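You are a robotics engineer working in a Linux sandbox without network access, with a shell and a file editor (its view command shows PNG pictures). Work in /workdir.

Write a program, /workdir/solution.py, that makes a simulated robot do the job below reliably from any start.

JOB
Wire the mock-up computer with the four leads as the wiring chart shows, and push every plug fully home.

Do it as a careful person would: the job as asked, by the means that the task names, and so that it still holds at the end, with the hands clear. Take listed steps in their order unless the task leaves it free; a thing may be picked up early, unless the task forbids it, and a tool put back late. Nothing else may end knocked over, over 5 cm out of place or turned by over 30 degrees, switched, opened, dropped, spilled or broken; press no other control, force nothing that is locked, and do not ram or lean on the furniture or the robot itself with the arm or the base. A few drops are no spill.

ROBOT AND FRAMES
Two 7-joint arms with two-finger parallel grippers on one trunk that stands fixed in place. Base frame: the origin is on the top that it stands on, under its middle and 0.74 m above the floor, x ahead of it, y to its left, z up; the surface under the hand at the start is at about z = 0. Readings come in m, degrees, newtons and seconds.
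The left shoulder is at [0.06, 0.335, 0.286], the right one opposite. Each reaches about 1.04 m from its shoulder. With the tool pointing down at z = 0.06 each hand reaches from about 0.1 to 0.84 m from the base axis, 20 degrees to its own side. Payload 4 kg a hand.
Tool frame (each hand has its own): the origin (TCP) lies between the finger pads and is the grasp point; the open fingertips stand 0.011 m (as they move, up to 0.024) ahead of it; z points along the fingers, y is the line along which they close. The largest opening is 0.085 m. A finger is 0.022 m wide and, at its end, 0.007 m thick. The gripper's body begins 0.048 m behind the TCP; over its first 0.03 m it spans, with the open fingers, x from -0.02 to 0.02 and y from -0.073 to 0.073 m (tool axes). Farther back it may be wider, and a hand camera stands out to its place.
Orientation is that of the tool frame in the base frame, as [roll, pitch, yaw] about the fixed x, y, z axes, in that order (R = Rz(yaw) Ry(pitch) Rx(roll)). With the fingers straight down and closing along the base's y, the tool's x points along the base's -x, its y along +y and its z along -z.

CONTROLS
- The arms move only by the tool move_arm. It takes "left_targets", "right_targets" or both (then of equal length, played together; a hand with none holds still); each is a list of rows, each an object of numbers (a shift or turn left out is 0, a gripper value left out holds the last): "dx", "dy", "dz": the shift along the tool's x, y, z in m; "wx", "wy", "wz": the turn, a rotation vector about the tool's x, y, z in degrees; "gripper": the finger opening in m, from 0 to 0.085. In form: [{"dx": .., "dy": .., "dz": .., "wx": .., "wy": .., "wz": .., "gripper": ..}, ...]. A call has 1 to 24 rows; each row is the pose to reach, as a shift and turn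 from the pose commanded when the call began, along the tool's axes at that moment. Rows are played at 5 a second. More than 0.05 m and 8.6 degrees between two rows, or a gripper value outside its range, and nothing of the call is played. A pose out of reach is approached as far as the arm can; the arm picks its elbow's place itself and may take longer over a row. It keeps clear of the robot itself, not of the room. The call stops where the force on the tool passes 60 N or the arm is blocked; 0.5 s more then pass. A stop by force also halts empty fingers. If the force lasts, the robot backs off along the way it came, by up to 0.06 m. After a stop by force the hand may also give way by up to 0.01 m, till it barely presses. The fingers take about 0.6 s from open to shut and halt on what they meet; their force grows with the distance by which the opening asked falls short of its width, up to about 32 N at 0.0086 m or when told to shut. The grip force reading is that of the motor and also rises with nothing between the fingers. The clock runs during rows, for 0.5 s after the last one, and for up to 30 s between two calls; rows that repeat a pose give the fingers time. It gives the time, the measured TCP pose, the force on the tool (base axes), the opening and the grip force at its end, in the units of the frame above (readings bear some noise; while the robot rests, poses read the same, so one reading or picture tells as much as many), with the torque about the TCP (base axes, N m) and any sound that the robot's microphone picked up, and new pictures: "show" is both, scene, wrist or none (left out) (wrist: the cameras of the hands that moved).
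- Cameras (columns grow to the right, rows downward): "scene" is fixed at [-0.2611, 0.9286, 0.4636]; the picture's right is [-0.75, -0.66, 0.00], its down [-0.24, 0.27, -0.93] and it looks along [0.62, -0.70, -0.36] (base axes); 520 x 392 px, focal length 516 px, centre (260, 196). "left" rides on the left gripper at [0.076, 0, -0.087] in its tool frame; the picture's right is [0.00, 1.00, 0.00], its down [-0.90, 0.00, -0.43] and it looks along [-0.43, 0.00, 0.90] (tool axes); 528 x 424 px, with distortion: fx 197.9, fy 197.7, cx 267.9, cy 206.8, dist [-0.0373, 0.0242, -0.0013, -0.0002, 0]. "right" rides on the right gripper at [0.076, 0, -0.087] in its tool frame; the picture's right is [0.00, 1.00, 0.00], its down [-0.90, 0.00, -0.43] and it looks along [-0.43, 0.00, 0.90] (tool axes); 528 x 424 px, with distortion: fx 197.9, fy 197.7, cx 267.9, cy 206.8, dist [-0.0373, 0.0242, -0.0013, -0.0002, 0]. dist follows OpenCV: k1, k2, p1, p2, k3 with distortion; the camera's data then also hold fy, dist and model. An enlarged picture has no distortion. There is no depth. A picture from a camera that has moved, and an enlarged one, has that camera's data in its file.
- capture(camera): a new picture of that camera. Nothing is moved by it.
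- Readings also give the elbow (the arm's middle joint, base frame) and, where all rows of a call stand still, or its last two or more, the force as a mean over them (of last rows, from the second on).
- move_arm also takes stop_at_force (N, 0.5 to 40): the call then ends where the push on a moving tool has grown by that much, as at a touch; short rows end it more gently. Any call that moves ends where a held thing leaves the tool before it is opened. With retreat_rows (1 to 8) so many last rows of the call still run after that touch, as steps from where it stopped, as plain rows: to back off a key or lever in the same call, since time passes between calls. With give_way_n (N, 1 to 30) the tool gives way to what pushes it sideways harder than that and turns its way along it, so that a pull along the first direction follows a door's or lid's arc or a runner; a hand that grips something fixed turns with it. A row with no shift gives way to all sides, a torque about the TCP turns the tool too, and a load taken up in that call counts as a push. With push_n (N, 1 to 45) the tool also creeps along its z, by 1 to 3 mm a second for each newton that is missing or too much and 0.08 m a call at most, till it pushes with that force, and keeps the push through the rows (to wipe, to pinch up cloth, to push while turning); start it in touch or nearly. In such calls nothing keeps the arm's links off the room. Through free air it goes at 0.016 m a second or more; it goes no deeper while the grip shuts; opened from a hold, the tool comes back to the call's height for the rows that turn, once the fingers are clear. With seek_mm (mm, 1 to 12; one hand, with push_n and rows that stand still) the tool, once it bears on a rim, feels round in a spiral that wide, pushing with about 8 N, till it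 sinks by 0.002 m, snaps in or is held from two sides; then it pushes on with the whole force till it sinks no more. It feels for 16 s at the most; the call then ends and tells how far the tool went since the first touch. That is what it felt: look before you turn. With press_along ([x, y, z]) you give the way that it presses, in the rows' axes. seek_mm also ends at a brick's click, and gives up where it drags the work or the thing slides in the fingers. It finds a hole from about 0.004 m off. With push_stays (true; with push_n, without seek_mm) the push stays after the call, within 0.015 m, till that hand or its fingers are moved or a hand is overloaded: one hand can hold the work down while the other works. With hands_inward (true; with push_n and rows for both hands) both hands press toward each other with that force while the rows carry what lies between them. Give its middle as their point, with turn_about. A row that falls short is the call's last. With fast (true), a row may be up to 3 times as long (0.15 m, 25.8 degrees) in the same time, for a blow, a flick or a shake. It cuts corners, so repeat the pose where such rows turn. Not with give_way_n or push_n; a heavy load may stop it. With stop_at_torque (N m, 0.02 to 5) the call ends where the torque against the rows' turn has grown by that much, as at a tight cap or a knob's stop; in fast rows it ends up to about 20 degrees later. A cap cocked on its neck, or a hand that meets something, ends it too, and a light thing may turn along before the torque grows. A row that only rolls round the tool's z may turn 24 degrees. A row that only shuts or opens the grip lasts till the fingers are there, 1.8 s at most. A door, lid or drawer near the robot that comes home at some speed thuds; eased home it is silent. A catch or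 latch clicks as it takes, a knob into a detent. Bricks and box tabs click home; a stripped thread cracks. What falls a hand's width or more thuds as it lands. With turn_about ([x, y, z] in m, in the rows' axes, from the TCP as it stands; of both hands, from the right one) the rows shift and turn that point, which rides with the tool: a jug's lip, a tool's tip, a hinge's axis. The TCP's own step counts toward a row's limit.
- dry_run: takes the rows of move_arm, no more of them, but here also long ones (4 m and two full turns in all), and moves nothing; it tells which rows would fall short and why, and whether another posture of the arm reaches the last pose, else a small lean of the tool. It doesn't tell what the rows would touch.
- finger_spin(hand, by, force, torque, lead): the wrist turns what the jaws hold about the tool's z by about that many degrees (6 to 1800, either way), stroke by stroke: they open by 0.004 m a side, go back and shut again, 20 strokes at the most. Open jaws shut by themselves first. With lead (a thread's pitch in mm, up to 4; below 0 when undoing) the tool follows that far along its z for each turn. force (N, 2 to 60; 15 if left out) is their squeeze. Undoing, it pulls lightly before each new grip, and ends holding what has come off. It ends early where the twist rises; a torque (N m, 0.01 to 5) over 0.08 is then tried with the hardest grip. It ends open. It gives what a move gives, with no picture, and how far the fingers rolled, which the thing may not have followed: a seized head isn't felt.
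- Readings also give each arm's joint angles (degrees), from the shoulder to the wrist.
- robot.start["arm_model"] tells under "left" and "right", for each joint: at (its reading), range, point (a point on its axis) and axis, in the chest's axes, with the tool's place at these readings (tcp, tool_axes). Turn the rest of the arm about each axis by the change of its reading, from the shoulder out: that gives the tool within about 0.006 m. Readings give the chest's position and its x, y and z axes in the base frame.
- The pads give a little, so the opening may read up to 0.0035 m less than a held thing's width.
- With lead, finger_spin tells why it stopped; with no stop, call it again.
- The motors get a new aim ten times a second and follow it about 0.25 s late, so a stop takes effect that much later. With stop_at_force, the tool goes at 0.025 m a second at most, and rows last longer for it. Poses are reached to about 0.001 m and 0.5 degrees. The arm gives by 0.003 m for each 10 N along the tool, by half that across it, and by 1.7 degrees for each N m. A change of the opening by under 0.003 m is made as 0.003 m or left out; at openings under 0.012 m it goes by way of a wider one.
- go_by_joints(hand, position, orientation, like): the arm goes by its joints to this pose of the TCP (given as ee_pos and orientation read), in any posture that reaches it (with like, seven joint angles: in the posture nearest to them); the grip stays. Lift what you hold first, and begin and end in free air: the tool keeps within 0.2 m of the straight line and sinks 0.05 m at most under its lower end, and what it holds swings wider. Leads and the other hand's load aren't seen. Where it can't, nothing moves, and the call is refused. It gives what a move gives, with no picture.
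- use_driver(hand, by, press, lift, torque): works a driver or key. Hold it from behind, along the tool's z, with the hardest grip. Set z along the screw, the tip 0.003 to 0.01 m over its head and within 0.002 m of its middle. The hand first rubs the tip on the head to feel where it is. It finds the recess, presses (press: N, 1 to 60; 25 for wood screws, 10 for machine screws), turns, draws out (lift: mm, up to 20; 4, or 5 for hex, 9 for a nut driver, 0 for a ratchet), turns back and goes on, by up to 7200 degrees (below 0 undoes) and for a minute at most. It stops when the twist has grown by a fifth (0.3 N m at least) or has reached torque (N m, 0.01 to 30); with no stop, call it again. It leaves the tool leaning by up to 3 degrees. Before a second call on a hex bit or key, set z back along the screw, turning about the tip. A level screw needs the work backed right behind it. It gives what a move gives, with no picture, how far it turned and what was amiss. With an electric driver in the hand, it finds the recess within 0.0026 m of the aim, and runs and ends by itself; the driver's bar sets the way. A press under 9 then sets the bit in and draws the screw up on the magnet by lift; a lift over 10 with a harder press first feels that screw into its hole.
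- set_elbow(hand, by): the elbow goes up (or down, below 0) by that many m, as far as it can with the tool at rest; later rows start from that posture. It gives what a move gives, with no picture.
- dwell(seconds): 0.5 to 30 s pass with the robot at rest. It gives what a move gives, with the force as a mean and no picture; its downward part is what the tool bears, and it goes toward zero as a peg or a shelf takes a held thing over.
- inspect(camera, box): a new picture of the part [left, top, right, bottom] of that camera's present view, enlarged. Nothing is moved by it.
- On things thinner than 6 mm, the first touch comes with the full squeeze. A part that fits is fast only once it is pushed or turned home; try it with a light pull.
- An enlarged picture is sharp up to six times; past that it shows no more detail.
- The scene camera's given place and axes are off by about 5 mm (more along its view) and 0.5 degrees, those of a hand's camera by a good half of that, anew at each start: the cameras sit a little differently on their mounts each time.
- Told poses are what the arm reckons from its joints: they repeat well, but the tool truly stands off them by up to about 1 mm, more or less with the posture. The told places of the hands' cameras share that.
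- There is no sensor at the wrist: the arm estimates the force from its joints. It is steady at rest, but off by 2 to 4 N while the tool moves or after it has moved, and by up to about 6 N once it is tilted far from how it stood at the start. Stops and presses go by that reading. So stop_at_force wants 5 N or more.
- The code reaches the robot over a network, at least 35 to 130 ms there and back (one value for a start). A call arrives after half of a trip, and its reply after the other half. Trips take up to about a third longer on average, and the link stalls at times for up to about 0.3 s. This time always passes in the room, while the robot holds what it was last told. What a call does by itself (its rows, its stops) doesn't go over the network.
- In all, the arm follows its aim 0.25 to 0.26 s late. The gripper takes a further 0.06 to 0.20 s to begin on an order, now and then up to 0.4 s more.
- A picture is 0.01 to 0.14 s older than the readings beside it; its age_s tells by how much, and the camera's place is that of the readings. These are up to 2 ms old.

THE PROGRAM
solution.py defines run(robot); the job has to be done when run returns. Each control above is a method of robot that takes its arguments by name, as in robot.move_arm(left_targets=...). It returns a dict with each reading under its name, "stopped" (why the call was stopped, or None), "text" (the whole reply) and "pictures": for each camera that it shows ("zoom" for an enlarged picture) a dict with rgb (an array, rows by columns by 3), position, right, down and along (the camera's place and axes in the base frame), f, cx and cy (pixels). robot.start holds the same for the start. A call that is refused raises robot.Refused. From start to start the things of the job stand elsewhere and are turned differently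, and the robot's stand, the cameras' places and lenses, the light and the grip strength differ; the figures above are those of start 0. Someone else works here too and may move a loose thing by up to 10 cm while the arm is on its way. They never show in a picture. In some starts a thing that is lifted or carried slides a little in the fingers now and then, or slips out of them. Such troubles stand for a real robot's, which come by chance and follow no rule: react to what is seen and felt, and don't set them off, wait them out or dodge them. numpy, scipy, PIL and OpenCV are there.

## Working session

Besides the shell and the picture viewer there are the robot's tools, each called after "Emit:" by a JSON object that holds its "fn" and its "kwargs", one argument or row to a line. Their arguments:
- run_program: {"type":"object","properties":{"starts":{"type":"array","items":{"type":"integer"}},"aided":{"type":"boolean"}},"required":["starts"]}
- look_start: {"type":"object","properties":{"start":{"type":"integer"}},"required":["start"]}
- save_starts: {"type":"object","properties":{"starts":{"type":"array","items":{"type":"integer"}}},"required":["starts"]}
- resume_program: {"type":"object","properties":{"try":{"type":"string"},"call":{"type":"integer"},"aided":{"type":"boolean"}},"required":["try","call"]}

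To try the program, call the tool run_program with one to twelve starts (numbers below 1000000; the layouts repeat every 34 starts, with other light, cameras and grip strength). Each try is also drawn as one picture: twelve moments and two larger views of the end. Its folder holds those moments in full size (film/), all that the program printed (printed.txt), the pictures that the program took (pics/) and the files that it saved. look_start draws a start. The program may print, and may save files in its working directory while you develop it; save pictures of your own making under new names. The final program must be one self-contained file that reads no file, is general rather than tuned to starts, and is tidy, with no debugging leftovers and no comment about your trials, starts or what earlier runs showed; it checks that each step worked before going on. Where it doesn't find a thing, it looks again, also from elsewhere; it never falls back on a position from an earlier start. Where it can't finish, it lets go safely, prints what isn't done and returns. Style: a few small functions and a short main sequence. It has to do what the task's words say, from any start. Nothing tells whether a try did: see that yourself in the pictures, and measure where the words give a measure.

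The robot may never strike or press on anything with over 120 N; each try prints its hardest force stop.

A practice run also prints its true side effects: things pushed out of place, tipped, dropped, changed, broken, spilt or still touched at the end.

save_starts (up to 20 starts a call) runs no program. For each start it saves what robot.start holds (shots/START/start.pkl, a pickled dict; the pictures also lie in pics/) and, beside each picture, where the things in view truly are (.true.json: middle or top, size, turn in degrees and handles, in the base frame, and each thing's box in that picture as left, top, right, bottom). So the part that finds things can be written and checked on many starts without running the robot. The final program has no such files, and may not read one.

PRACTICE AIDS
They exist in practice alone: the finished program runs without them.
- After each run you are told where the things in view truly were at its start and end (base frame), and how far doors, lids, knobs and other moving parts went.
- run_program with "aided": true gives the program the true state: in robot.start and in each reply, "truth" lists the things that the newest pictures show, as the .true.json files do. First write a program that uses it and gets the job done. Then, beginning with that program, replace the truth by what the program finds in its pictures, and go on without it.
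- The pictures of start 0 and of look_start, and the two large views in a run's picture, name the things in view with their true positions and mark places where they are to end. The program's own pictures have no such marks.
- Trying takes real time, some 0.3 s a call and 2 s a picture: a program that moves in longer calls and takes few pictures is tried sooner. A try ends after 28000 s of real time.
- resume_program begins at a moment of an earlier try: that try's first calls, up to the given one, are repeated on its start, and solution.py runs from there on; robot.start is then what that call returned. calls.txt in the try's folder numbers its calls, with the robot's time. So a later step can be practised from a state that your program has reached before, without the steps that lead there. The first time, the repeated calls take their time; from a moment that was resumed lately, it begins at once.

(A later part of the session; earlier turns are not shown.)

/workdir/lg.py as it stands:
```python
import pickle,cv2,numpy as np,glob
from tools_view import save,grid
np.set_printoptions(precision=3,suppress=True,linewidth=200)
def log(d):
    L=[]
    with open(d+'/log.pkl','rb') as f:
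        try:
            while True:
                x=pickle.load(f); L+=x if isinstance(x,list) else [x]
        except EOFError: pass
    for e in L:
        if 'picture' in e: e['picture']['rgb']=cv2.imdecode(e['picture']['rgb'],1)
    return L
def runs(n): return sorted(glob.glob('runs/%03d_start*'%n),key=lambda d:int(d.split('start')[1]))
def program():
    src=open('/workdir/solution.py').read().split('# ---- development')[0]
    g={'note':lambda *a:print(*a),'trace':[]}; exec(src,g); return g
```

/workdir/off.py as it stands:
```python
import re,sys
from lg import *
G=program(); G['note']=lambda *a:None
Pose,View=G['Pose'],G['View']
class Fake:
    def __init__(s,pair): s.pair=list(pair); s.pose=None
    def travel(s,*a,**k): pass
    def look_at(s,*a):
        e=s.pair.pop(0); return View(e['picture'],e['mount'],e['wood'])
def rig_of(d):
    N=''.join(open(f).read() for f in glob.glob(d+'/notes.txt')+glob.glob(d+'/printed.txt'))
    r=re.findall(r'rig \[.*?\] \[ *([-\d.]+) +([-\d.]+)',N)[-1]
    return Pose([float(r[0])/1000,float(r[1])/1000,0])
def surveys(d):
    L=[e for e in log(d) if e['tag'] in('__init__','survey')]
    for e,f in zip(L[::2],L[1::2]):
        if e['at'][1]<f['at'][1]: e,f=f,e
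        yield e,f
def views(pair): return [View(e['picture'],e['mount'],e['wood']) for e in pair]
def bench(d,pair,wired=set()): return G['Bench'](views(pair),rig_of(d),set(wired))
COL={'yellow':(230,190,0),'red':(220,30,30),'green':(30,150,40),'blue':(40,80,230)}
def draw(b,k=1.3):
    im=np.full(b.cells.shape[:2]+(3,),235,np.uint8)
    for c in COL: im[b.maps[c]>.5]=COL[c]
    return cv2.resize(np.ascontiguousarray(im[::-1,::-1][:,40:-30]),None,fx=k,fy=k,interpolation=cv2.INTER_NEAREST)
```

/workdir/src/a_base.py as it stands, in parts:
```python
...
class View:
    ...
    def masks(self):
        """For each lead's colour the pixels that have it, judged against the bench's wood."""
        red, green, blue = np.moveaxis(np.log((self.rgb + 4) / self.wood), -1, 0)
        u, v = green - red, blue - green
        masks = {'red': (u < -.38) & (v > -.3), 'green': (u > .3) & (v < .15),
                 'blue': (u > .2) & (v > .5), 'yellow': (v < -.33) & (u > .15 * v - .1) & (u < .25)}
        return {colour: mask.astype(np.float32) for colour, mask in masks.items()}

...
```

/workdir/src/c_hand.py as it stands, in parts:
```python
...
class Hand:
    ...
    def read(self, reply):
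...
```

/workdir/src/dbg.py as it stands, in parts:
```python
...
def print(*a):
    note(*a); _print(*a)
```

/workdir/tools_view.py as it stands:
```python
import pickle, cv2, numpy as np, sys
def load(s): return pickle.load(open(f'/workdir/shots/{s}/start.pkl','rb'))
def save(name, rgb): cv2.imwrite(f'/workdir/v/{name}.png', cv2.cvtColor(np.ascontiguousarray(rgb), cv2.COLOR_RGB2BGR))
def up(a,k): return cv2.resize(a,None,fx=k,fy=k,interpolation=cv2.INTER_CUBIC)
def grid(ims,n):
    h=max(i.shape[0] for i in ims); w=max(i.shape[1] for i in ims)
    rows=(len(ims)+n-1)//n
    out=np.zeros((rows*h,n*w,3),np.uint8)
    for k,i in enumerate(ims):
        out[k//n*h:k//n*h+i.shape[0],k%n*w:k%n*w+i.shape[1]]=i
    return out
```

Emit:
{"fn": "run_program", "kwargs": {
  "starts": [0,3,25,1,12,24,15,9],
  "aided": true
}}

```text
start 0: the program ran to its end; ended at 586 s after 395 calls; force stops 0; side effects: none; picture: runs/021_start0/film.png
truly, at the start (base frame, m): yellow video lead middle [0.269, 0.594, 0.003]; yellow video plug middle [0.371, 0.626, 0.006], turned -90.0 degrees; yellow video plug middle [0.371, 0.562, 0.006], turned -90.0 degrees; red power lead middle [0.216, 0.496, 0.003]; red power plug middle [0.322, 0.488, 0.006], turned -110.0 degrees; red power plug middle [0.301, 0.431, 0.006], turned -116.0 degrees; green audio lead middle [0.259, 0.402, 0.003]; green audio plug middle [0.366, 0.378, 0.006], turned -120.0 degrees; green audio plug middle [0.333, 0.323, 0.006], turned -120.0 degrees; blue usb lead middle [0.251, 0.23, 0.003]; blue usb plug middle [0.354, 0.204, 0.005], turned -121.0 degrees; blue usb plug middle [0.321, 0.149, 0.005], turned -121.0 degrees; wiring chart middle [0.598, 0.385, 0.255], turned -90.0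 degrees; yellow keycap middle [0.36, 0.01, 0.016], turned -90.0 degrees; red keycap middle [0.31, 0.01, 0.016], turned -90.0 degrees; green key switch middle [0.255, 0.032, 0.019], turned -90.0 degrees
truly, at the end (base frame, m): yellow video lead middle [0.316, 0.322, 0.018]; yellow video plug middle [0.405, 0.417, 0.035], turned -90.0 degrees; yellow video plug middle [0.405, 0.229, 0.034], turned -90.0 degrees; red power lead middle [0.309, 0.562, 0.017]; red power plug middle [0.405, 0.63, 0.034], turned -90.0 degrees; red power plug middle [0.405, 0.493, 0.034], turned -90.0 degrees; green audio lead middle [0.325, 0.226, 0.017]; green audio plug middle [0.407, 0.341, 0.034], turned -89.0 degrees; green audio plug middle [0.407, 0.109, 0.034], turned -90.0 degrees; blue usb lead middle [0.308, 0.507, 0.016]; blue usb plug middle [0.405, 0.563, 0.034], turned -90.0 degrees; blue usb plug middle [0.405, 0.455, 0.034], turned -90.0 degrees; wiring chart middle [0.598, 0.385, 0.255], turned -90.0 degrees; card cage middle [0.29, -0.62, 0.058], turned -90.0 degrees; blue kit board middle [0.305, -0.62, 0.012], turned -90.0 degrees; oak retaining bar middle [0.39, -0.62, 0.015], turned -90.0 degrees
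All eight plugs are home.

start 3: the program ran to its end; ended at 599 s after 399 calls; force stops 0; side effects: none; picture: runs/021_start3/film.png
truly, at the start (base frame, m): yellow video lead middle [0.183, 0.153, 0.004]; yellow video plug middle [0.245, 0.239, 0.006], turned -52.0 degrees; yellow video plug middle [0.281, 0.195, 0.006], turned -52.0 degrees; red power lead middle [0.223, 0.108, 0.004]; red power plug middle [0.331, 0.131, 0.006], turned -92.0 degrees; red power plug middle [0.318, 0.067, 0.006], turned -93.0 degrees; green audio lead middle [0.248, -0.025, 0.004]; green audio plug middle [0.355, 0.003, 0.006], turned -92.0 degrees; green audio plug middle [0.35, -0.06, 0.006], turned -94.0 degrees; blue usb lead middle [0.184, -0.078, 0.005]; blue usb plug middle [0.284, -0.104, 0.005], turned -121.0 degrees; blue usb plug middle [0.257, -0.158, 0.005], turned -121.0 degrees; wiring chart middle [0.598, 0.035, 0.255], turned -90.0 degrees; yellow keycap middle [0.36, -0.34, 0.016], turned -90.0 degrees; red keycap middle [0.31, -0.34, 0.016], turned -90.0 degrees; green key switch middle [0.255, -0.318, 0.019], turned -90.0 degrees
truly, at the end (base frame, m): yellow video lead middle [0.315, -0.027, 0.017]; yellow video plug middle [0.405, 0.067, 0.034], turned -90.0 degrees; yellow video plug middle [0.405, -0.121, 0.034], turned -90.0 degrees; red power lead middle [0.309, 0.212, 0.018]; red power plug middle [0.405, 0.28, 0.034], turned -90.0 degrees; red power plug middle [0.405, 0.143, 0.034], turned -90.0 degrees; green audio lead middle [0.325, -0.125, 0.018]; green audio plug middle [0.407, -0.009, 0.034], turned -90.0 degrees; green audio plug middle [0.407, -0.241, 0.034], turned -90.0 degrees; blue usb lead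 middle [0.308, 0.161, 0.016]; blue usb plug middle [0.405, 0.213, 0.034], turned -90.0 degrees; blue usb plug middle [0.405, 0.105, 0.034], turned -90.0 degrees; wiring chart middle [0.598, 0.035, 0.255], turned -90.0 degrees; keypad case middle [0.305, -0.52, 0.027], turned -90.0 degrees; yellow key switch middle [0.255, -0.399, 0.019], turned -90.0 degrees; teal kit board middle [0.305, -0.52, 0.008], turned -90.0 degrees
All eight plugs are home.

start 25: the program ran to its end; ended at 745 s after 487 calls; force stops 0; side effects: none; picture: runs/021_start25/film.png
truly, at the start (base frame, m): yellow video lead middle [0.192, 0.348, 0.003]; yellow video plug middle [0.278, 0.411, 0.006], turned -71.0 degrees; yellow video plug middle [0.299, 0.351, 0.006], turned -71.0 degrees; red power lead middle [0.188, 0.244, 0.004]; red power plug middle [0.28, 0.3, 0.006], turned -77.0 degrees; red power plug middle [0.295, 0.237, 0.006], turned -77.0 degrees; green audio lead middle [0.119, 0.216, 0.003]; green audio plug middle [0.223, 0.249, 0.006], turned -90.0 degrees; green audio plug middle [0.223, 0.185, 0.006], turned -90.0 degrees; blue usb lead middle [0.195, -0.006, 0.003]; blue usb plug middle [0.28, 0.059, 0.005], turned -70.0 degrees; blue usb plug middle [0.302, -0.001, 0.005], turned -70.0 degrees; wiring chart middle [0.548, 0.185, 0.255], turned -90.0 degrees; yellow keycap middle [0.31, -0.19, 0.016], turned -90.0 degrees; red keycap middle [0.26, -0.19, 0.016], turned -90.0 degrees; green key switch middle [0.205, -0.168, 0.019], turned -90.0 degrees
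truly, at the end (base frame, m): yellow video lead middle [0.265, 0.123, 0.017]; yellow video plug middle [0.355, 0.217, 0.034], turned -90.0 degrees; yellow video plug middle [0.355, 0.029, 0.034], turned -90.0 degrees; red power lead middle [0.282, 0.364, 0.02]; red power plug middle [0.355, 0.43, 0.033], turned -90.0 degrees; red power plug middle [0.355, 0.293, 0.034], turned -90.0 degrees; green audio lead middle [0.275, 0.026, 0.017]; green audio plug middle [0.357, 0.141, 0.034], turned -90.0 degrees; green audio plug middle [0.357, -0.091, 0.034], turned -91.0 degrees; blue usb lead middle [0.257, 0.308, 0.016]; blue usb plug middle [0.355, 0.363, 0.033], turned -90.0 degrees; blue usb plug middle [0.355, 0.255, 0.033], turned -90.0 degrees; wiring chart middle [0.548, 0.185, 0.255], turned -90.0 degrees; keypad case middle [0.255, -0.37, 0.027], turned -90.0 degrees; teal kit board middle [0.255, -0.37, 0.008], turned -90.0 degrees; keypad leaflet middle [0.504, -0.37, 0.133], turned -90.0 degrees
All eight plugs are home.

start 1: the program ran to its end; ended at 604 s after 382 calls; force stops 0; side effects: none; picture: runs/021_start1/film.png
truly, at the start (base frame, m): yellow video lead middle [0.21, 0.575, 0.004]; yellow video plug middle [0.322, 0.556, 0.006], turned -116.0 degrees; yellow video plug middle [0.264, 0.48, 0.006], turned -131.0 degrees; red power lead middle [0.264, 0.496, 0.003]; red power plug middle [0.368, 0.506, 0.006], turned -107.0 degrees; red power plug middle [0.359, 0.441, 0.006], turned -102.0 degrees; green audio lead middle [0.194, 0.257, 0.003]; green audio plug middle [0.282, 0.321, 0.006], turned -71.0 degrees; green audio plug middle [0.303, 0.26, 0.006], turned -71.0 degrees; blue usb lead middle [0.215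, 0.14, 0.003]; blue usb plug middle [0.317, 0.17, 0.005], turned -91.0 degrees; blue usb plug middle [0.316, 0.106, 0.005], turned -91.0 degrees; wiring chart middle [0.598, 0.335, 0.255], turned -90.0 degrees; yellow keycap middle [0.36, -0.04, 0.016], turned -90.0 degrees; red keycap middle [0.31, -0.04, 0.016], turned -90.0 degrees; green keycap middle [0.36, -0.09, 0.016], turned -90.0 degrees
truly, at the end (base frame, m): yellow video lead middle [0.315, 0.273, 0.016]; yellow video plug middle [0.404, 0.366, 0.034], turned -89.0 degrees; yellow video plug middle [0.405, 0.179, 0.034], turned -90.0 degrees; red power lead middle [0.309, 0.512, 0.018]; red power plug middle [0.405, 0.58, 0.034], turned -90.0 degrees; red power plug middle [0.405, 0.443, 0.034], turned -90.0 degrees; green audio lead middle [0.326, 0.176, 0.016]; green audio plug middle [0.408, 0.291, 0.034], turned -90.0 degrees; green audio plug middle [0.407, 0.059, 0.034], turned -90.0 degrees; blue usb lead middle [0.308, 0.457, 0.016]; blue usb plug middle [0.405, 0.513, 0.034], turned -90.0 degrees; blue usb plug middle [0.405, 0.405, 0.034], turned -90.0 degrees; wiring chart middle [0.598, 0.335, 0.255], turned -90.0 degrees; card cage middle [0.29, -0.67, 0.058], turned -90.0 degrees; blue kit board middle [0.305, -0.67, 0.012], turned -90.0 degrees
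All eight plugs are home.

start 12: the program ran to its end; ended at 583 s after 384 calls; force stops 0; side effects: none; picture: runs/021_start12/film.png
truly, at the start (base frame, m): yellow video lead middle [0.257, 0.226, 0.003]; yellow video plug middle [0.358, 0.261, 0.006], turned -88.0 degrees; yellow video plug middle [0.36, 0.197, 0.006], turned -88.0 degrees; red power lead middle [0.268, 0.136, 0.003]; red power plug middle [0.373, 0.157, 0.006], turned -96.0 degrees; red power plug middle [0.365, 0.093, 0.006], turned -96.0 degrees; green audio lead middle [0.164, 0.091, 0.003]; green audio plug middle [0.273, 0.091, 0.006], turned -103.0 degrees; green audio plug middle [0.254, 0.031, 0.006], turned -108.0 degrees; blue usb lead middle [0.167, -0.138, 0.003]; blue usb plug middle [0.264, -0.094, 0.005], turned -83.0 degrees; blue usb plug middle [0.272, -0.158, 0.005], turned -83.0 degrees; wiring chart middle [0.598, 0.035, 0.255], turned -90.0 degrees; green key switch middle [0.255, -0.318, 0.019], turned -90.0 degrees; yellow keycap middle [0.36, -0.34, 0.016], turned -90.0 degrees; red keycap middle [0.31, -0.34, 0.016], turned -90.0 degrees
truly, at the end (base frame, m): yellow video lead middle [0.315, -0.028, 0.017]; yellow video plug middle [0.405, 0.067, 0.033], turned -90.0 degrees; yellow video plug middle [0.405, -0.121, 0.034], turned -90.0 degrees; red power lead middle [0.309, 0.212, 0.018]; red power plug middle [0.405, 0.28, 0.034], turned -90.0 degrees; red power plug middle [0.405, 0.143, 0.034], turned -90.0 degrees; green audio lead middle [0.326, -0.125, 0.017]; green audio plug middle [0.407, -0.009, 0.034], turned -90.0 degrees; green audio plug middle [0.407, -0.241, 0.034], turned -90.0 degrees; blue usb lead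 middle [0.307, 0.161, 0.018]; blue usb plug middle [0.405, 0.213, 0.034], turned -90.0 degrees; blue usb plug middle [0.405, 0.105, 0.034], turned -90.0 degrees; wiring chart middle [0.598, 0.035, 0.255], turned -90.0 degrees; keypad case middle [0.305, -0.52, 0.027], turned -90.0 degrees; yellow key switch middle [0.255, -0.399, 0.019], turned -90.0 degrees; teal kit board middle [0.305, -0.52, 0.008], turned -90.0 degrees
All eight plugs are home.

start 24: the program ran to its end; ended at 659 s after 471 calls; force stops 0; side effects: none; picture: runs/021_start24/film.png
truly, at the start (base frame, m): yellow video lead middle [0.193, 0.147, 0.003]; yellow video plug middle [0.254, 0.234, 0.006], turned -53.0 degrees; yellow video plug middle [0.293, 0.183, 0.006], turned -53.0 degrees; red power lead middle [0.268, 0.132, 0.004]; red power plug middle [0.362, 0.192, 0.006], turned -88.0 degrees; red power plug middle [0.365, 0.129, 0.006], turned -88.0 degrees; green audio lead middle [0.226, 0.008, 0.003]; green audio plug middle [0.331, 0.039, 0.006], turned -91.0 degrees; green audio plug middle [0.33, -0.025, 0.006], turned -91.0 degrees; blue usb lead middle [0.2, -0.155, 0.003]; blue usb plug middle [0.286, -0.091, 0.005], turned -71.0 degrees; blue usb plug middle [0.307, -0.152, 0.005], turned -71.0 degrees; wiring chart middle [0.598, 0.035, 0.255], turned -90.0 degrees; green key switch middle [0.255, -0.318, 0.019], turned -90.0 degrees; yellow keycap middle [0.36, -0.34, 0.016], turned -90.0 degrees; red keycap middle [0.31, -0.34, 0.016], turned -90.0 degrees
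truly, at the end (base frame, m): yellow video lead middle [0.315, -0.027, 0.017]; yellow video plug middle [0.405, 0.067, 0.033], turned -90.0 degrees; yellow video plug middle [0.405, -0.121, 0.034], turned -90.0 degrees; red power lead middle [0.312, 0.197, 0.019]; red power plug middle [0.405, 0.28, 0.034], turned -90.0 degrees; red power plug middle [0.405, 0.143, 0.034], turned -90.0 degrees; green audio lead middle [0.325, -0.125, 0.017]; green audio plug middle [0.407, -0.009, 0.034], turned -90.0 degrees; green audio plug middle [0.407, -0.241, 0.034], turned -90.0 degrees; blue usb lead middle [0.307, 0.161, 0.016]; blue usb plug middle [0.405, 0.213, 0.034], turned -90.0 degrees; blue usb plug middle [0.405, 0.105, 0.033], turned -90.0 degrees; wiring chart middle [0.598, 0.035, 0.255], turned -90.0 degrees; keypad case middle [0.305, -0.52, 0.027], turned -90.0 degrees; yellow key switch middle [0.255, -0.399, 0.019], turned -90.0 degrees; teal kit board middle [0.305, -0.52, 0.008], turned -90.0 degrees
Trying again: the red plug did not stay in COMPUTER POWER.
All eight plugs are home.

start 15: the program ran to its end; ended at 620 s after 397 calls; force stops 0; side effects: none; picture: runs/021_start15/film.png
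truly, at the start (base frame, m): yellow video lead middle [0.142, 0.557, 0.003]; yellow video plug middle [0.248, 0.547, 0.006], turned -112.0 degrees; yellow video plug middle [0.223, 0.488, 0.006], turned -112.0 degrees; red power lead middle [0.214, 0.397, 0.003]; red power plug middle [0.31, 0.444, 0.006], turned -81.0 degrees; red power plug middle [0.319, 0.381, 0.006], turned -81.0 degrees; green audio lead middle [0.205, 0.238, 0.003]; green audio plug middle [0.311, 0.273, 0.006], turned -86.0 degrees; green audio plug middle [0.308, 0.209, 0.006], turned -87.0 degrees; blue usb lead middle [0.219, 0.191, 0.004]; blue usb plug middle [0.318, 0.155, 0.005], turned -125.0 degrees; blue usb plug middle [0.283, 0.103, 0.005], turned -128.0 degrees; yellow keycap middle [0.31, -0.04, 0.016], turned -90.0 degrees; red keycap middle [0.26, -0.04, 0.016], turned -90.0 degrees; green keycap middle [0.31, -0.09, 0.016], turned -90.0 degrees; wiring chart middle [0.548, 0.335, 0.255], turned -90.0 degrees
truly, at the end (base frame, m): yellow video lead middle [0.266, 0.274, 0.016]; yellow video plug middle [0.355, 0.367, 0.034], turned -90.0 degrees; yellow video plug middle [0.355, 0.179, 0.033], turned -90.0 degrees; red power lead middle [0.259, 0.512, 0.018]; red power plug middle [0.355, 0.58, 0.034], turned -90.0 degrees; red power plug middle [0.355, 0.443, 0.034], turned -90.0 degrees; green audio lead middle [0.275, 0.175, 0.017]; green audio plug middle [0.357, 0.291, 0.034], turned -89.0 degrees; green audio plug middle [0.357, 0.059, 0.034], turned -90.0 degrees; blue usb lead middle [0.257, 0.458, 0.017]; blue usb plug middle [0.355, 0.513, 0.034], turned -90.0 degrees; blue usb plug middle [0.355, 0.405, 0.034], turned -90.0 degrees; wiring chart middle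 [0.548, 0.335, 0.255], turned -90.0 degrees; card cage middle [0.24, -0.67, 0.058], turned -90.0 degrees; blue kit board middle [0.255, -0.67, 0.012], turned -90.0 degrees; oak retaining bar middle [0.34, -0.67, 0.015], turned -90.0 degrees
All eight plugs are home.

start 9: the program ran to its end; ended at 605 s after 398 calls; force stops 0; side effects: none; picture: runs/021_start9/film.png
truly, at the start (base frame, m): yellow video lead middle [0.192, 0.419, 0.003]; yellow video plug middle [0.299, 0.42, 0.006], turned -107.0 degrees; yellow video plug middle [0.28, 0.359, 0.006], turned -107.0 degrees; red power lead middle [0.194, 0.22, 0.003]; red power plug middle [0.289, 0.268, 0.006], turned -80.0 degrees; red power plug middle [0.3, 0.205, 0.006], turned -80.0 degrees; green audio lead middle [0.217, 0.083, 0.003]; green audio plug middle [0.314, 0.133, 0.006], turned -80.0 degrees; green audio plug middle [0.325, 0.07, 0.006], turned -80.0 degrees; blue usb lead middle [0.246, -0.06, 0.003]; blue usb plug middle [0.339, -0.009, 0.005], turned -79.0 degrees; blue usb plug middle [0.352, -0.072, 0.005], turned -79.0 degrees; wiring chart middle [0.6, 0.176, 0.255], turned -91.0 degrees; yellow keycap middle [0.36, -0.19, 0.016], turned -90.0 degrees; green key switch middle [0.255, -0.168, 0.019], turned -90.0 degrees; red keycap middle [0.31, -0.19, 0.016], turned -90.0 degrees
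truly, at the end (base frame, m): yellow video lead middle [0.315, 0.124, 0.016]; yellow video plug middle [0.405, 0.217, 0.034], turned -90.0 degrees; yellow video plug middle [0.405, 0.029, 0.034], turned -90.0 degrees; red power lead middle [0.309, 0.362, 0.018]; red power plug middle [0.405, 0.43, 0.034], turned -90.0 degrees; red power plug middle [0.405, 0.293, 0.034], turned -90.0 degrees; green audio lead middle [0.325, 0.026, 0.018]; green audio plug middle [0.408, 0.141, 0.034], turned -90.0 degrees; green audio plug middle [0.407, -0.091, 0.034], turned -91.0 degrees; blue usb lead middle [0.308, 0.311, 0.016]; blue usb plug middle [0.405, 0.363, 0.034], turned -90.0 degrees; blue usb plug middle [0.405, 0.255, 0.034], turned -90.0 degrees; wiring chart middle [0.6, 0.176, 0.255], turned -91.0 degrees; keypad case middle [0.305, -0.37, 0.027], turned -90.0 degrees; teal kit board middle [0.305, -0.37, 0.008], turned -90.0 degrees
All eight plugs are home.
```

```bash
cd /workdir && cat > sm.py <<'E'
import re,sys
from lg import *
for d in runs(int(sys.argv[1])):
    N=open(d+'/notes.txt').read().splitlines(); out=[]
    for l in N:
        if l.startswith('=='): out.append(' |'+l.split()[1][0].upper()+l.split()[4])
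        elif l.startswith('->'): out.append({'connect':'c','park':'P','set_aside':'A'}[l.split()[1]])
        elif l.startswith('landing'): out.append('^')
        elif l.startswith('grasp') and float(l.split()[1])>1.5: out.append('g%.0f'%float(l.split()[1]))
        elif l.startswith('push False'): out.append('x')
        elif l.startswith('doubt'): out.append(' '+l)
        elif l.startswith('Trying'): out.append(' <'+l[14:60]+'>')
        elif l.startswith('[call'): out.append(' '+l[:60])
        elif l.startswith('home?'):
            v=[float(x) for x in re.findall(r'-?\d+\.?\d*',l.split('[',1)[1])]
            if v[0]<-2.4 or v[-1]<.7: out.append(' h(%.1f,%.2f)'%(v[0],v[-1]))
    print(d.split('start')[1],''.join(out), N[-1][:30])
E
python sm.py 21; python ortho.py 21 24 25
```

```text
0  |B27P |G52c |G88c |Y124P |R149c |R184c |Y219c |Y254cx |B308c^ |B348c All eight plugs are home.
1  |B27P |G52c^ |G93c |Y130c^ |Y169g2A |Y190c |R225c |R260c |B295c^ |B334c All eight plugs are home.
3  |B27P |G52c |G89c |Y126P |R151c |R186c |Y220c |Y255g2A |Y276c |B312c^ |B351c All eight plugs are home.
9  |B47P |G72c |G109c |Y146P |R171c |R206c |Y241c |Y276c |B311c^ |B350c All eight plugs are home.
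12  |B27P |G52c^ |G94c |Y131P |R156c |R191c |Y226c |Y262c |B297c^ |B336c All eight plugs are home.
15  |B47P |G72c |G108c |Y145P |R170c |R205c |Y240c |Y275c |B310c^ |B349c All eight plugs are home.
24  |B27P |G52c^ |G97c |Y134g4c^xx h(-4.3,0.95) doubt COMPUTER VIDEO True |Y228c doubt COMPUTER VIDEO True |R266c h(1.3,0.22) h(-10.7,0.31) <the red plug did not stay in COMPUTER POWER.> |R310c |R345c doubt COMPUTER VIDEO True |B382c^ doubt COMPUTER VIDEO True |B423c All eight plugs are home.
25  |B27P |G52c^ |G93c |Y129P |R154c |R189g6A |R210g6A [call 223 stopped: stopped in row 4 (left hand): the held th |R231g7A |R252c |Y287c |Y326g6A [call 341 stopped: stopped in row 2 (left hand): the force o |Y347c |B382c^ |B421c h(-2.9,0.95) All eight plugs are home.
24
```

View /workdir/v/s.png

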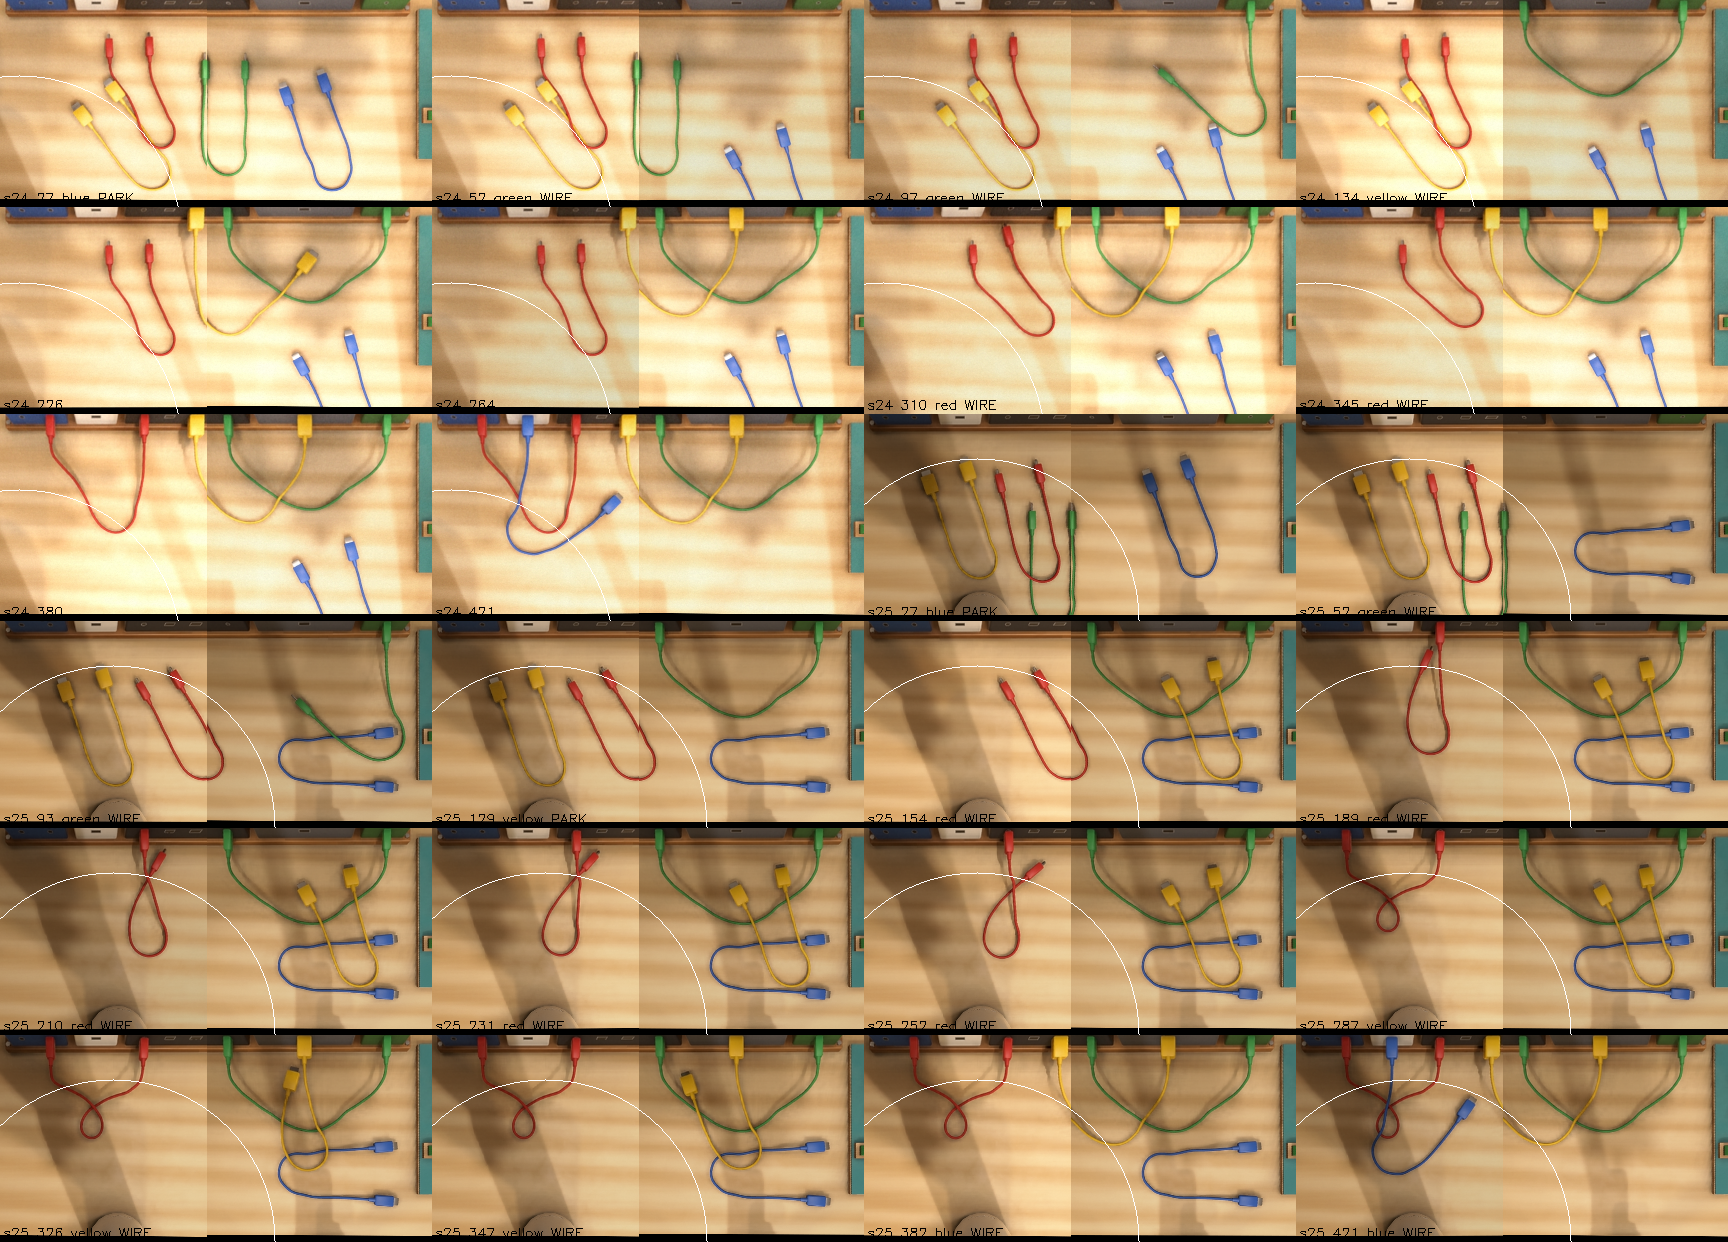

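```bash
cd /workdir && cat > mate.py <<'E'
import re,sys
from lg import *
SY=program()['SOCKET_Y']
for n in sys.argv[1:]:
  for d in runs(int(n)):
    N=open(d+'/notes.txt').read().splitlines(); steps=[]; seen={}
    for l in N:
        if l.startswith('seen'):
            v=[float(x) for x in re.findall(r'-?\d+\.?\d*',l)]; seen.setdefault(l.split()[1],[]).append(v)
        elif l.startswith('=='): steps.append(dict(c=l.split()[1],seen=seen,l='')); seen={}
        elif l.startswith('->'): steps[-1].update(step=l.split()[1],sock=' '.join(l.split()[2:-1]),side=int(l.split()[-1]))
        elif l.startswith(('landing','park ')): steps[-1]['l']=[float(x) for x in re.findall(r'-?\d+\.?\d*',l)]
    for a,b in zip(steps,steps[1:]):
        c=a['c']; P=sorted(a['seen'].get(c,[]),key=lambda p:p[1]); Q=b['seen'].get(c,[])
        if len(P)<2 or 'step' not in a or not Q: continue
        s=a['side']; f=lambda p:'(%4.0f %4.0f %4.0f)'%(p[0]*1000,s*(SY[a['sock']]-p[1])*1000,-s*p[2])
        if a['step']=='connect' and not a['l']: print('low ',d.split('start')[1],c,s,f(P[0 if s>0 else 1]),'->',f(Q[0]))
        elif a['step']=='connect': print('fly ',d.split('start')[1],c,s,f(a['l'][:2]+[0]),'->',f(Q[0]))
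        elif a['step']=='park' and len(Q)==2:
            L=a['l']; q=min(Q,key=lambda q:np.hypot(q[0]-L[3],q[1]-L[4])); print('park',d.split('start')[1],c,s,L[3:5],L[6],'miss %.0f %.0f toe %.0f'%((q[0]-L[3])*1000,-s*(q[1]-L[4])*1000,-s*(q[2]-L[6])))
E
python mate.py 21 | sort; sed -n '/== yellow WIRE call 134/,/== red WIRE call 310/p' runs/021_start24/notes.txt | grep -v '^seen' | cut -c1-220
```

```text
fly  0 blue -1 ( -85  110    0) -> (-106  103   30)
fly  1 blue -1 ( -85  110    0) -> (-106  131   40)
fly  1 green -1 ( -95  120    0) -> (-104  119   50)
fly  1 yellow 1 ( -75  150    0) -> (-104  167   60)
fly  12 blue 1 ( -95  120    0) -> (-122  141   50)
fly  12 green -1 ( -95  120    0) -> (-112  117   40)
fly  15 blue -1 ( -85  110    0) -> (-102  127   40)
fly  24 blue 1 (-105  120    0) -> (-126  133   50)
fly  24 green -1 ( -95  120    0) -> (-102  123   50)
fly  24 yellow 1 ( -75  180    0) -> ( -70  189   40)
fly  25 blue 1 ( -75  110    0) -> ( -98  119   40)
fly  25 green -1 ( -95  120    0) -> (-116  121   40)
fly  3 blue 1 ( -95  120    0) -> (-116  135   40)
fly  9 blue 1 ( -95  120    0) -> (-116  123   40)
low  0 green 1 ( -90   17   30) -> ( -42   47   -0)
low  0 red 1 (-118  202   30) -> (-112  198   60)
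low  0 yellow -1 ( -80    5   50) -> ( -74   39   30)
low  1 red 1 ( -60  138   10) -> ( -58  138   30)
low  12 red 1 ( -54  188   10) -> ( -50  184   40)
low  12 yellow -1 (-148  163   20) -> (-136  165   60)
low  15 green 1 ( -28  123  -20) -> ( -32  113   10)
low  15 red 1 ( -50  198  -10) -> ( -48  186   40)
low  15 yellow 1 ( -86  215   30) -> ( -88  209   50)
low  24 red -1 ( -56   49    0) -> ( -26   -7   10)
low  24 red -1 ( -56   49    0) -> ( -56   53    0)
low  25 red -1 ( -92   -5   30) -> ( -40   15  -20)
low  25 yellow -1 ( -88   -3   30) -> ( -52   23  -10)
low  3 green 1 ( -50   67  -20) -> ( -42   65   -0)
low  3 red 1 (-102  200   40) -> (-102  194   60)
low  3 yellow 1 (-140  125  -10) -> (-120  121   40)
low  9 green 1 ( -96   73  -10) -> ( -78   89   40)
low  9 red 1 (-120  226  -10) -> (-112  212   70)
low  9 yellow 1 ( -80  219   30) -> ( -84  211   50)
park 0 blue 1 [-0.2, -0.31] 0.0 miss -24 2 toe 30
park 0 yellow -1 [-0.07, -0.14] 0.0 miss -10 -12 toe 50
park 1 blue 1 [-0.2, -0.26] 0.0 miss -28 14 toe 30
park 12 blue 1 [-0.23, -0.2] 0.0 miss -26 18 toe 30
park 12 yellow -1 [-0.13, 0.01] 0.0 miss -18 -4 toe 20
park 15 blue -1 [-0.21, -0.17] 0.0 miss -32 10 toe 30
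park 15 yellow 1 [-0.07, -0.17] 0.0 miss -16 14 toe 30
park 24 blue -1 [-0.21, -0.16] 0.0 miss -26 8 toe 30
park 25 blue 1 [-0.23, -0.288] -75.0 miss -12 -4 toe 25
park 25 yellow -1 [-0.07, -0.16] 0.0 miss -18 0 toe 30
park 3 blue -1 [-0.21, -0.16] 0.0 miss -26 4 toe 40
park 3 yellow -1 [-0.15, -0.02] 0.0 miss -22 6 toe 30
park 9 blue -1 [-0.18, -0.23] 0.0 miss -32 10 toe 30
park 9 yellow 1 [-0.07, -0.17] 0.0 miss -10 18 toe 30
== yellow WIRE call 134 t 228.3 {'red': ['yellow'], 'yellow': [], 'blue': ['red', 'yellow']}
ends [(0.29, -1, True), (0.38, 1, True)]
close yellow [305.5 192.2 4.3] [-3.5 1.2 36.9] 0.88
grasp 4.32 21.0 True (0, -16, -12, 0, 4)
close yellow [266.9 243. 4.9] [-3.8 -0.8 37.3] 0.9
grasp 0.32 21.0 True (0, -16, 0, 0, 0)
-> connect COMPUTER VIDEO 1
took 20.7 [-0.267 -0.192 0.097]
landing [-0.075 -0.149 0. ]
 firm [ 0.1 0.5 -1.2] [-0.1 1.4 0.2] 0.8
 slid [-2.6 0.5 1.2] [-0.2 16.6 0.2] 0.88
aim (0, 0) [ 0. 0. -0.6] 0.86
push False 0.8/0(0,0) 1.5/4(0,0) 1.4/7(1,0) 1.5/12(0,1) 1.5/15(0,2) 1.4/20(1,3)
 firm [-0.368 -0.427 -0.602] [-0. 1.1 -0.1] 0.77
 slid [-3.2 -0.4 2.2] [-0.1 15.1 -0.1] 0.88
aim (0, 1.8) [-0. 0.1 -0.1] 0.87
push False 1.0/0(0,0) 1.2/4(0,0) 1.4/9(-1,0) 1.3/11(-1,1) 1.2/15(0,2) 1.2/19(0,1) 1.3/23(1,3)
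 firm [-0.1 0.2 -1.5] [-0. 3.1 -0.1] 0.79
 slid [-2.6 0.2 1.1] [-0.1 13.7 -0. ] 0.8
aim (0, -1.8) [-0. 0.1 -0.6] 0.86
push True 0.8/0(0,0) 1.5/4(0,0) 1.3/9(-1,1) 3.4/7(-3,-3) 3.4/13(-1,1) 3.5/17(0,2) 3.4/20(0,0) 3.5/25(1,2) 3.4/29(2,2) 5.0/29(1,1) 6.9/32(3,3) 11.7/29(0,2)
home? COMPUTER VIDEO [-4.3 -0.3 -0.2] [-0. -2.8 0.4] 0.95
took 20.7 [0.199 0.639 0.394]
push True 4.7/4(0,0) 4.8/9(1,3) 4.9/12(0,3) 5.1/16(0,4) 8.9/13(1,2)
home? COMPUTER VIDEO [ 0.244 -0.358 -0.144] [-0.388 -0.786 0.129] 0.93
doubt COMPUTER VIDEO True
home? COMPUTER VIDEO [ 0.333 -0.41 -0.006] [-0.4 -1.1 0.2] 0.95
== yellow WIRE call 228 t 351.7 {'red': [], 'blue': ['red']}
ends [(0.0, 1, False)]
close yellow [ 362.2 -131.3 4.1] [ 0.8 3.5 -37. ] 0.89
grasp 0.0 21.0 True (0, 0, 0, 0, 0)
-> connect MONITOR IN 1
took 20.7 [0.109 0.397 0.021]
 firm [0.019 0.804 0.326] [-0.035 -0.127 -0.19 ] 0.95
 slid [-0.236 0.791 0.545] [-0.089 0.505 -0.218] 0.95
aim (0, 0) [-0. 0.3 -0.2] 0.91
push True 0.5/2(0,0) 1.6/3(0,0) 2.5/6(1,0) 3.0/9(1,0) 4.0/12(2,1) 5.2/14(2,2) 5.4/17(3,3) 9.5/14(0,0)
home? MONITOR IN [ 0.172 -0.201 -0.172] [-0.562 -0.099 0.227] 0.95
doubt COMPUTER VIDEO True
home? COMPUTER VIDEO [ 0.217 -0.424 -0.196] [-0.698 -0.392 0.146] 0.95
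== red WIRE call 266 t 399.3 {'red': [], 'blue': ['red']}
ends [(0.0, -1, False), (0.0, 1, False)]
close red [380.2 129.7 4.9] [0.3 0.9 2.4] 0.9
grasp 0.0 12.0 True (0, 0, 0, 0, 0)
-> connect COMPUTER POWER -1
took 12.0 [-0.783 -0.225 -0.061]
 firm [-4.1 0.7 -2.9] [-0. 5.1 -0.8] 0.6
 slid [ 0.4 0.4 -6.8] [-0. -7.1 -0.7] 0.91
aim (0, 0) [-0. 0.1 0.1] 0.44
push True 1.4/1(0,0) 2.3/5(0,0) 2.4/8(-1,3) 2.4/10(-2,2) 2.5/15(0,4) 2.6/19(-1,2) 2.6/23(-2,1) 3.4/26(0,1) 5.7/26(-1,0) 8.4/27(1,-1) 10.1/28(1,-2) 11.1/31(0,0)
home? COMPUTER POWER [ 1.3 -3.4 0.5] [ 0.6 -2.4 -1.4] 0.22
home? COMPUTER POWER [-10.7 -2.1 0.2] [-2.9 -0.6 5.2] 0.31
Trying again: the red plug did not stay in COMPUTER POWER.
== red WIRE call 310 t 448.7 {'red': [], 'blue': ['red']}
```

```bash
cd /workdir && cat > t16.py <<'E'
from off import *
d='runs/021_start24'; L=log(d)
E=[e for e in L if e['tag']=='survey' and 220<e['call']<230]+[e for e in L if e['tag']=='check_hold' and 150<e['call']<300][:6:3]+[e for e in L if e['tag']=='check_hold' and 266<e['call']<300]+[e for e in L if e['tag']=='plug_in' and 266<e['call']<300]
ims=[]
print(E[0]['wood'])
for e in E:
    v=View(e['picture'],e['mount'],e['wood']); im=np.ascontiguousarray(e['picture']['rgb'][::-1,::-1]); m=np.full_like(im,235)
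    for c in COL: m[v.masks[c][::-1,::-1]>.5]=COL[c]
    ims+=[im,m]
save('s',grid([cv2.resize(i,None,fx=.75,fy=.75) for i in ims],4))
E
python t16.py; cat > hold.py <<'E'
import re,sys
from lg import *
R=[]
for n in sys.argv[1:]:
  for d in runs(int(n)):
    N=[l.strip() for l in open(d+'/notes.txt').read().splitlines()]
    for i,l in enumerate(N):
        if l.startswith('firm'):
            f,s=[[float(x) for x in re.findall(r'-?\d+\.?\d*',N[k])] for k in (i,i+1)]
            c=[x for x in N[:i] if x.startswith('==')][-1].split()[1]
            p=N[i+3][:10] if i+3<len(N) and N[i+3].startswith('push') else '-'
            R.append((s[6]-f[6],n,d.split('start')[1],c,f,s,p))
print(len(R))
for r in sorted(R,key=lambda r:-r[0]):
    f,s=r[4:6]
    if r[0]>.045 or abs(s[4])>7 or r[6]!='push True ': print('%.2f'%r[0],*r[1:4],'firm %.1f %.1f %.1f p%.1f %.2f | slid %.1f %.1f %.1f p%.1f %.2f'%(*f[:3],f[4],f[6],*s[:3],s[4],s[6]),r[6])
E
python hold.py 17 19 21
```

```text
[245.277 195.676 139.319]
148
0.41 19 25 green firm -0.9 -0.4 -1.2 p1.2 0.48 | slid 2.4 -0.7 -7.1 p-0.1 0.89 push True 
0.31 21 24 red firm -4.1 0.7 -2.9 p5.1 0.60 | slid 0.4 0.4 -6.8 p-7.1 0.91 push True 
0.12 17 15 green firm 0.6 -0.7 -0.3 p-0.8 0.79 | slid 2.0 -0.7 -1.1 p-8.8 0.91 push True 
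0.11 21 0 yellow firm 0.3 -0.6 0.7 p-1.8 0.75 | slid 0.2 -0.5 0.9 p-2.0 0.86 push False
0.11 21 24 yellow firm -0.4 -0.4 -0.6 p1.1 0.77 | slid -3.2 -0.4 2.2 p15.1 0.88 push False
0.09 19 25 red firm -0.4 -0.8 0.2 p-1.6 0.82 | slid 0.4 -0.8 -0.3 p-5.0 0.91 push True 
0.09 21 9 red firm -0.1 0.6 0.0 p-1.0 0.85 | slid 0.4 0.7 -0.4 p-3.5 0.94 push True 
0.08 21 24 yellow firm 0.1 0.5 -1.2 p1.4 0.80 | slid -2.6 0.5 1.2 p16.6 0.88 push False
0.07 21 0 yellow firm -0.0 0.1 -0.2 p0.2 0.83 | slid 0.1 0.2 -0.3 p0.0 0.90 push True 
0.07 21 24 blue firm -0.7 0.4 0.3 p-2.1 0.85 | slid 0.6 0.4 -0.7 p-6.4 0.92 push True 
0.07 17 1 blue firm -0.5 -0.4 -0.8 p0.2 0.88 | slid 0.4 -0.4 -1.4 p-4.5 0.95 push True 
0.06 19 1 red firm -0.2 -0.2 -0.4 p1.3 0.86 | slid -0.7 -0.2 -0.1 p2.4 0.92 push True 
0.05 19 12 red firm 0.7 0.6 -0.2 p-0.4 0.62 | slid 2.5 0.7 -1.7 p-4.5 0.67 push True 
0.05 19 12 red firm 0.6 -0.0 0.4 p-0.8 0.60 | slid -0.0 -0.1 1.0 p-0.0 0.65 push True 
0.05 21 24 red firm -0.3 0.2 -0.5 p0.1 0.76 | slid 0.5 0.3 -0.8 p-5.6 0.81 push True 
0.02 19 25 green firm -4.0 0.9 0.1 p-1.0 0.34 | slid -1.5 -0.2 -1.6 p-13.2 0.36 -
0.02 21 25 yellow firm 1.8 -0.4 0.6 p-3.2 0.92 | slid 3.0 -0.5 -0.2 p-7.1 0.94 push True 
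0.01 21 24 yellow firm -0.1 0.2 -1.5 p3.1 0.79 | slid -2.6 0.2 1.1 p13.7 0.80 push True 
-0.01 17 25 yellow firm 0.6 -1.0 0.7 p-2.2 0.95 | slid 1.0 -0.9 0.6 p-4.5 0.94 push False
-0.03 19 12 yellow firm 0.6 0.6 -0.7 p0.6 0.52 | slid 0.6 0.4 2.0 p-22.5 0.49 push True 
-0.05 19 1 red firm -0.1 -0.0 0.7 p-0.6 0.70 | slid 0.1 -0.1 1.5 p-9.0 0.65 push True 
```

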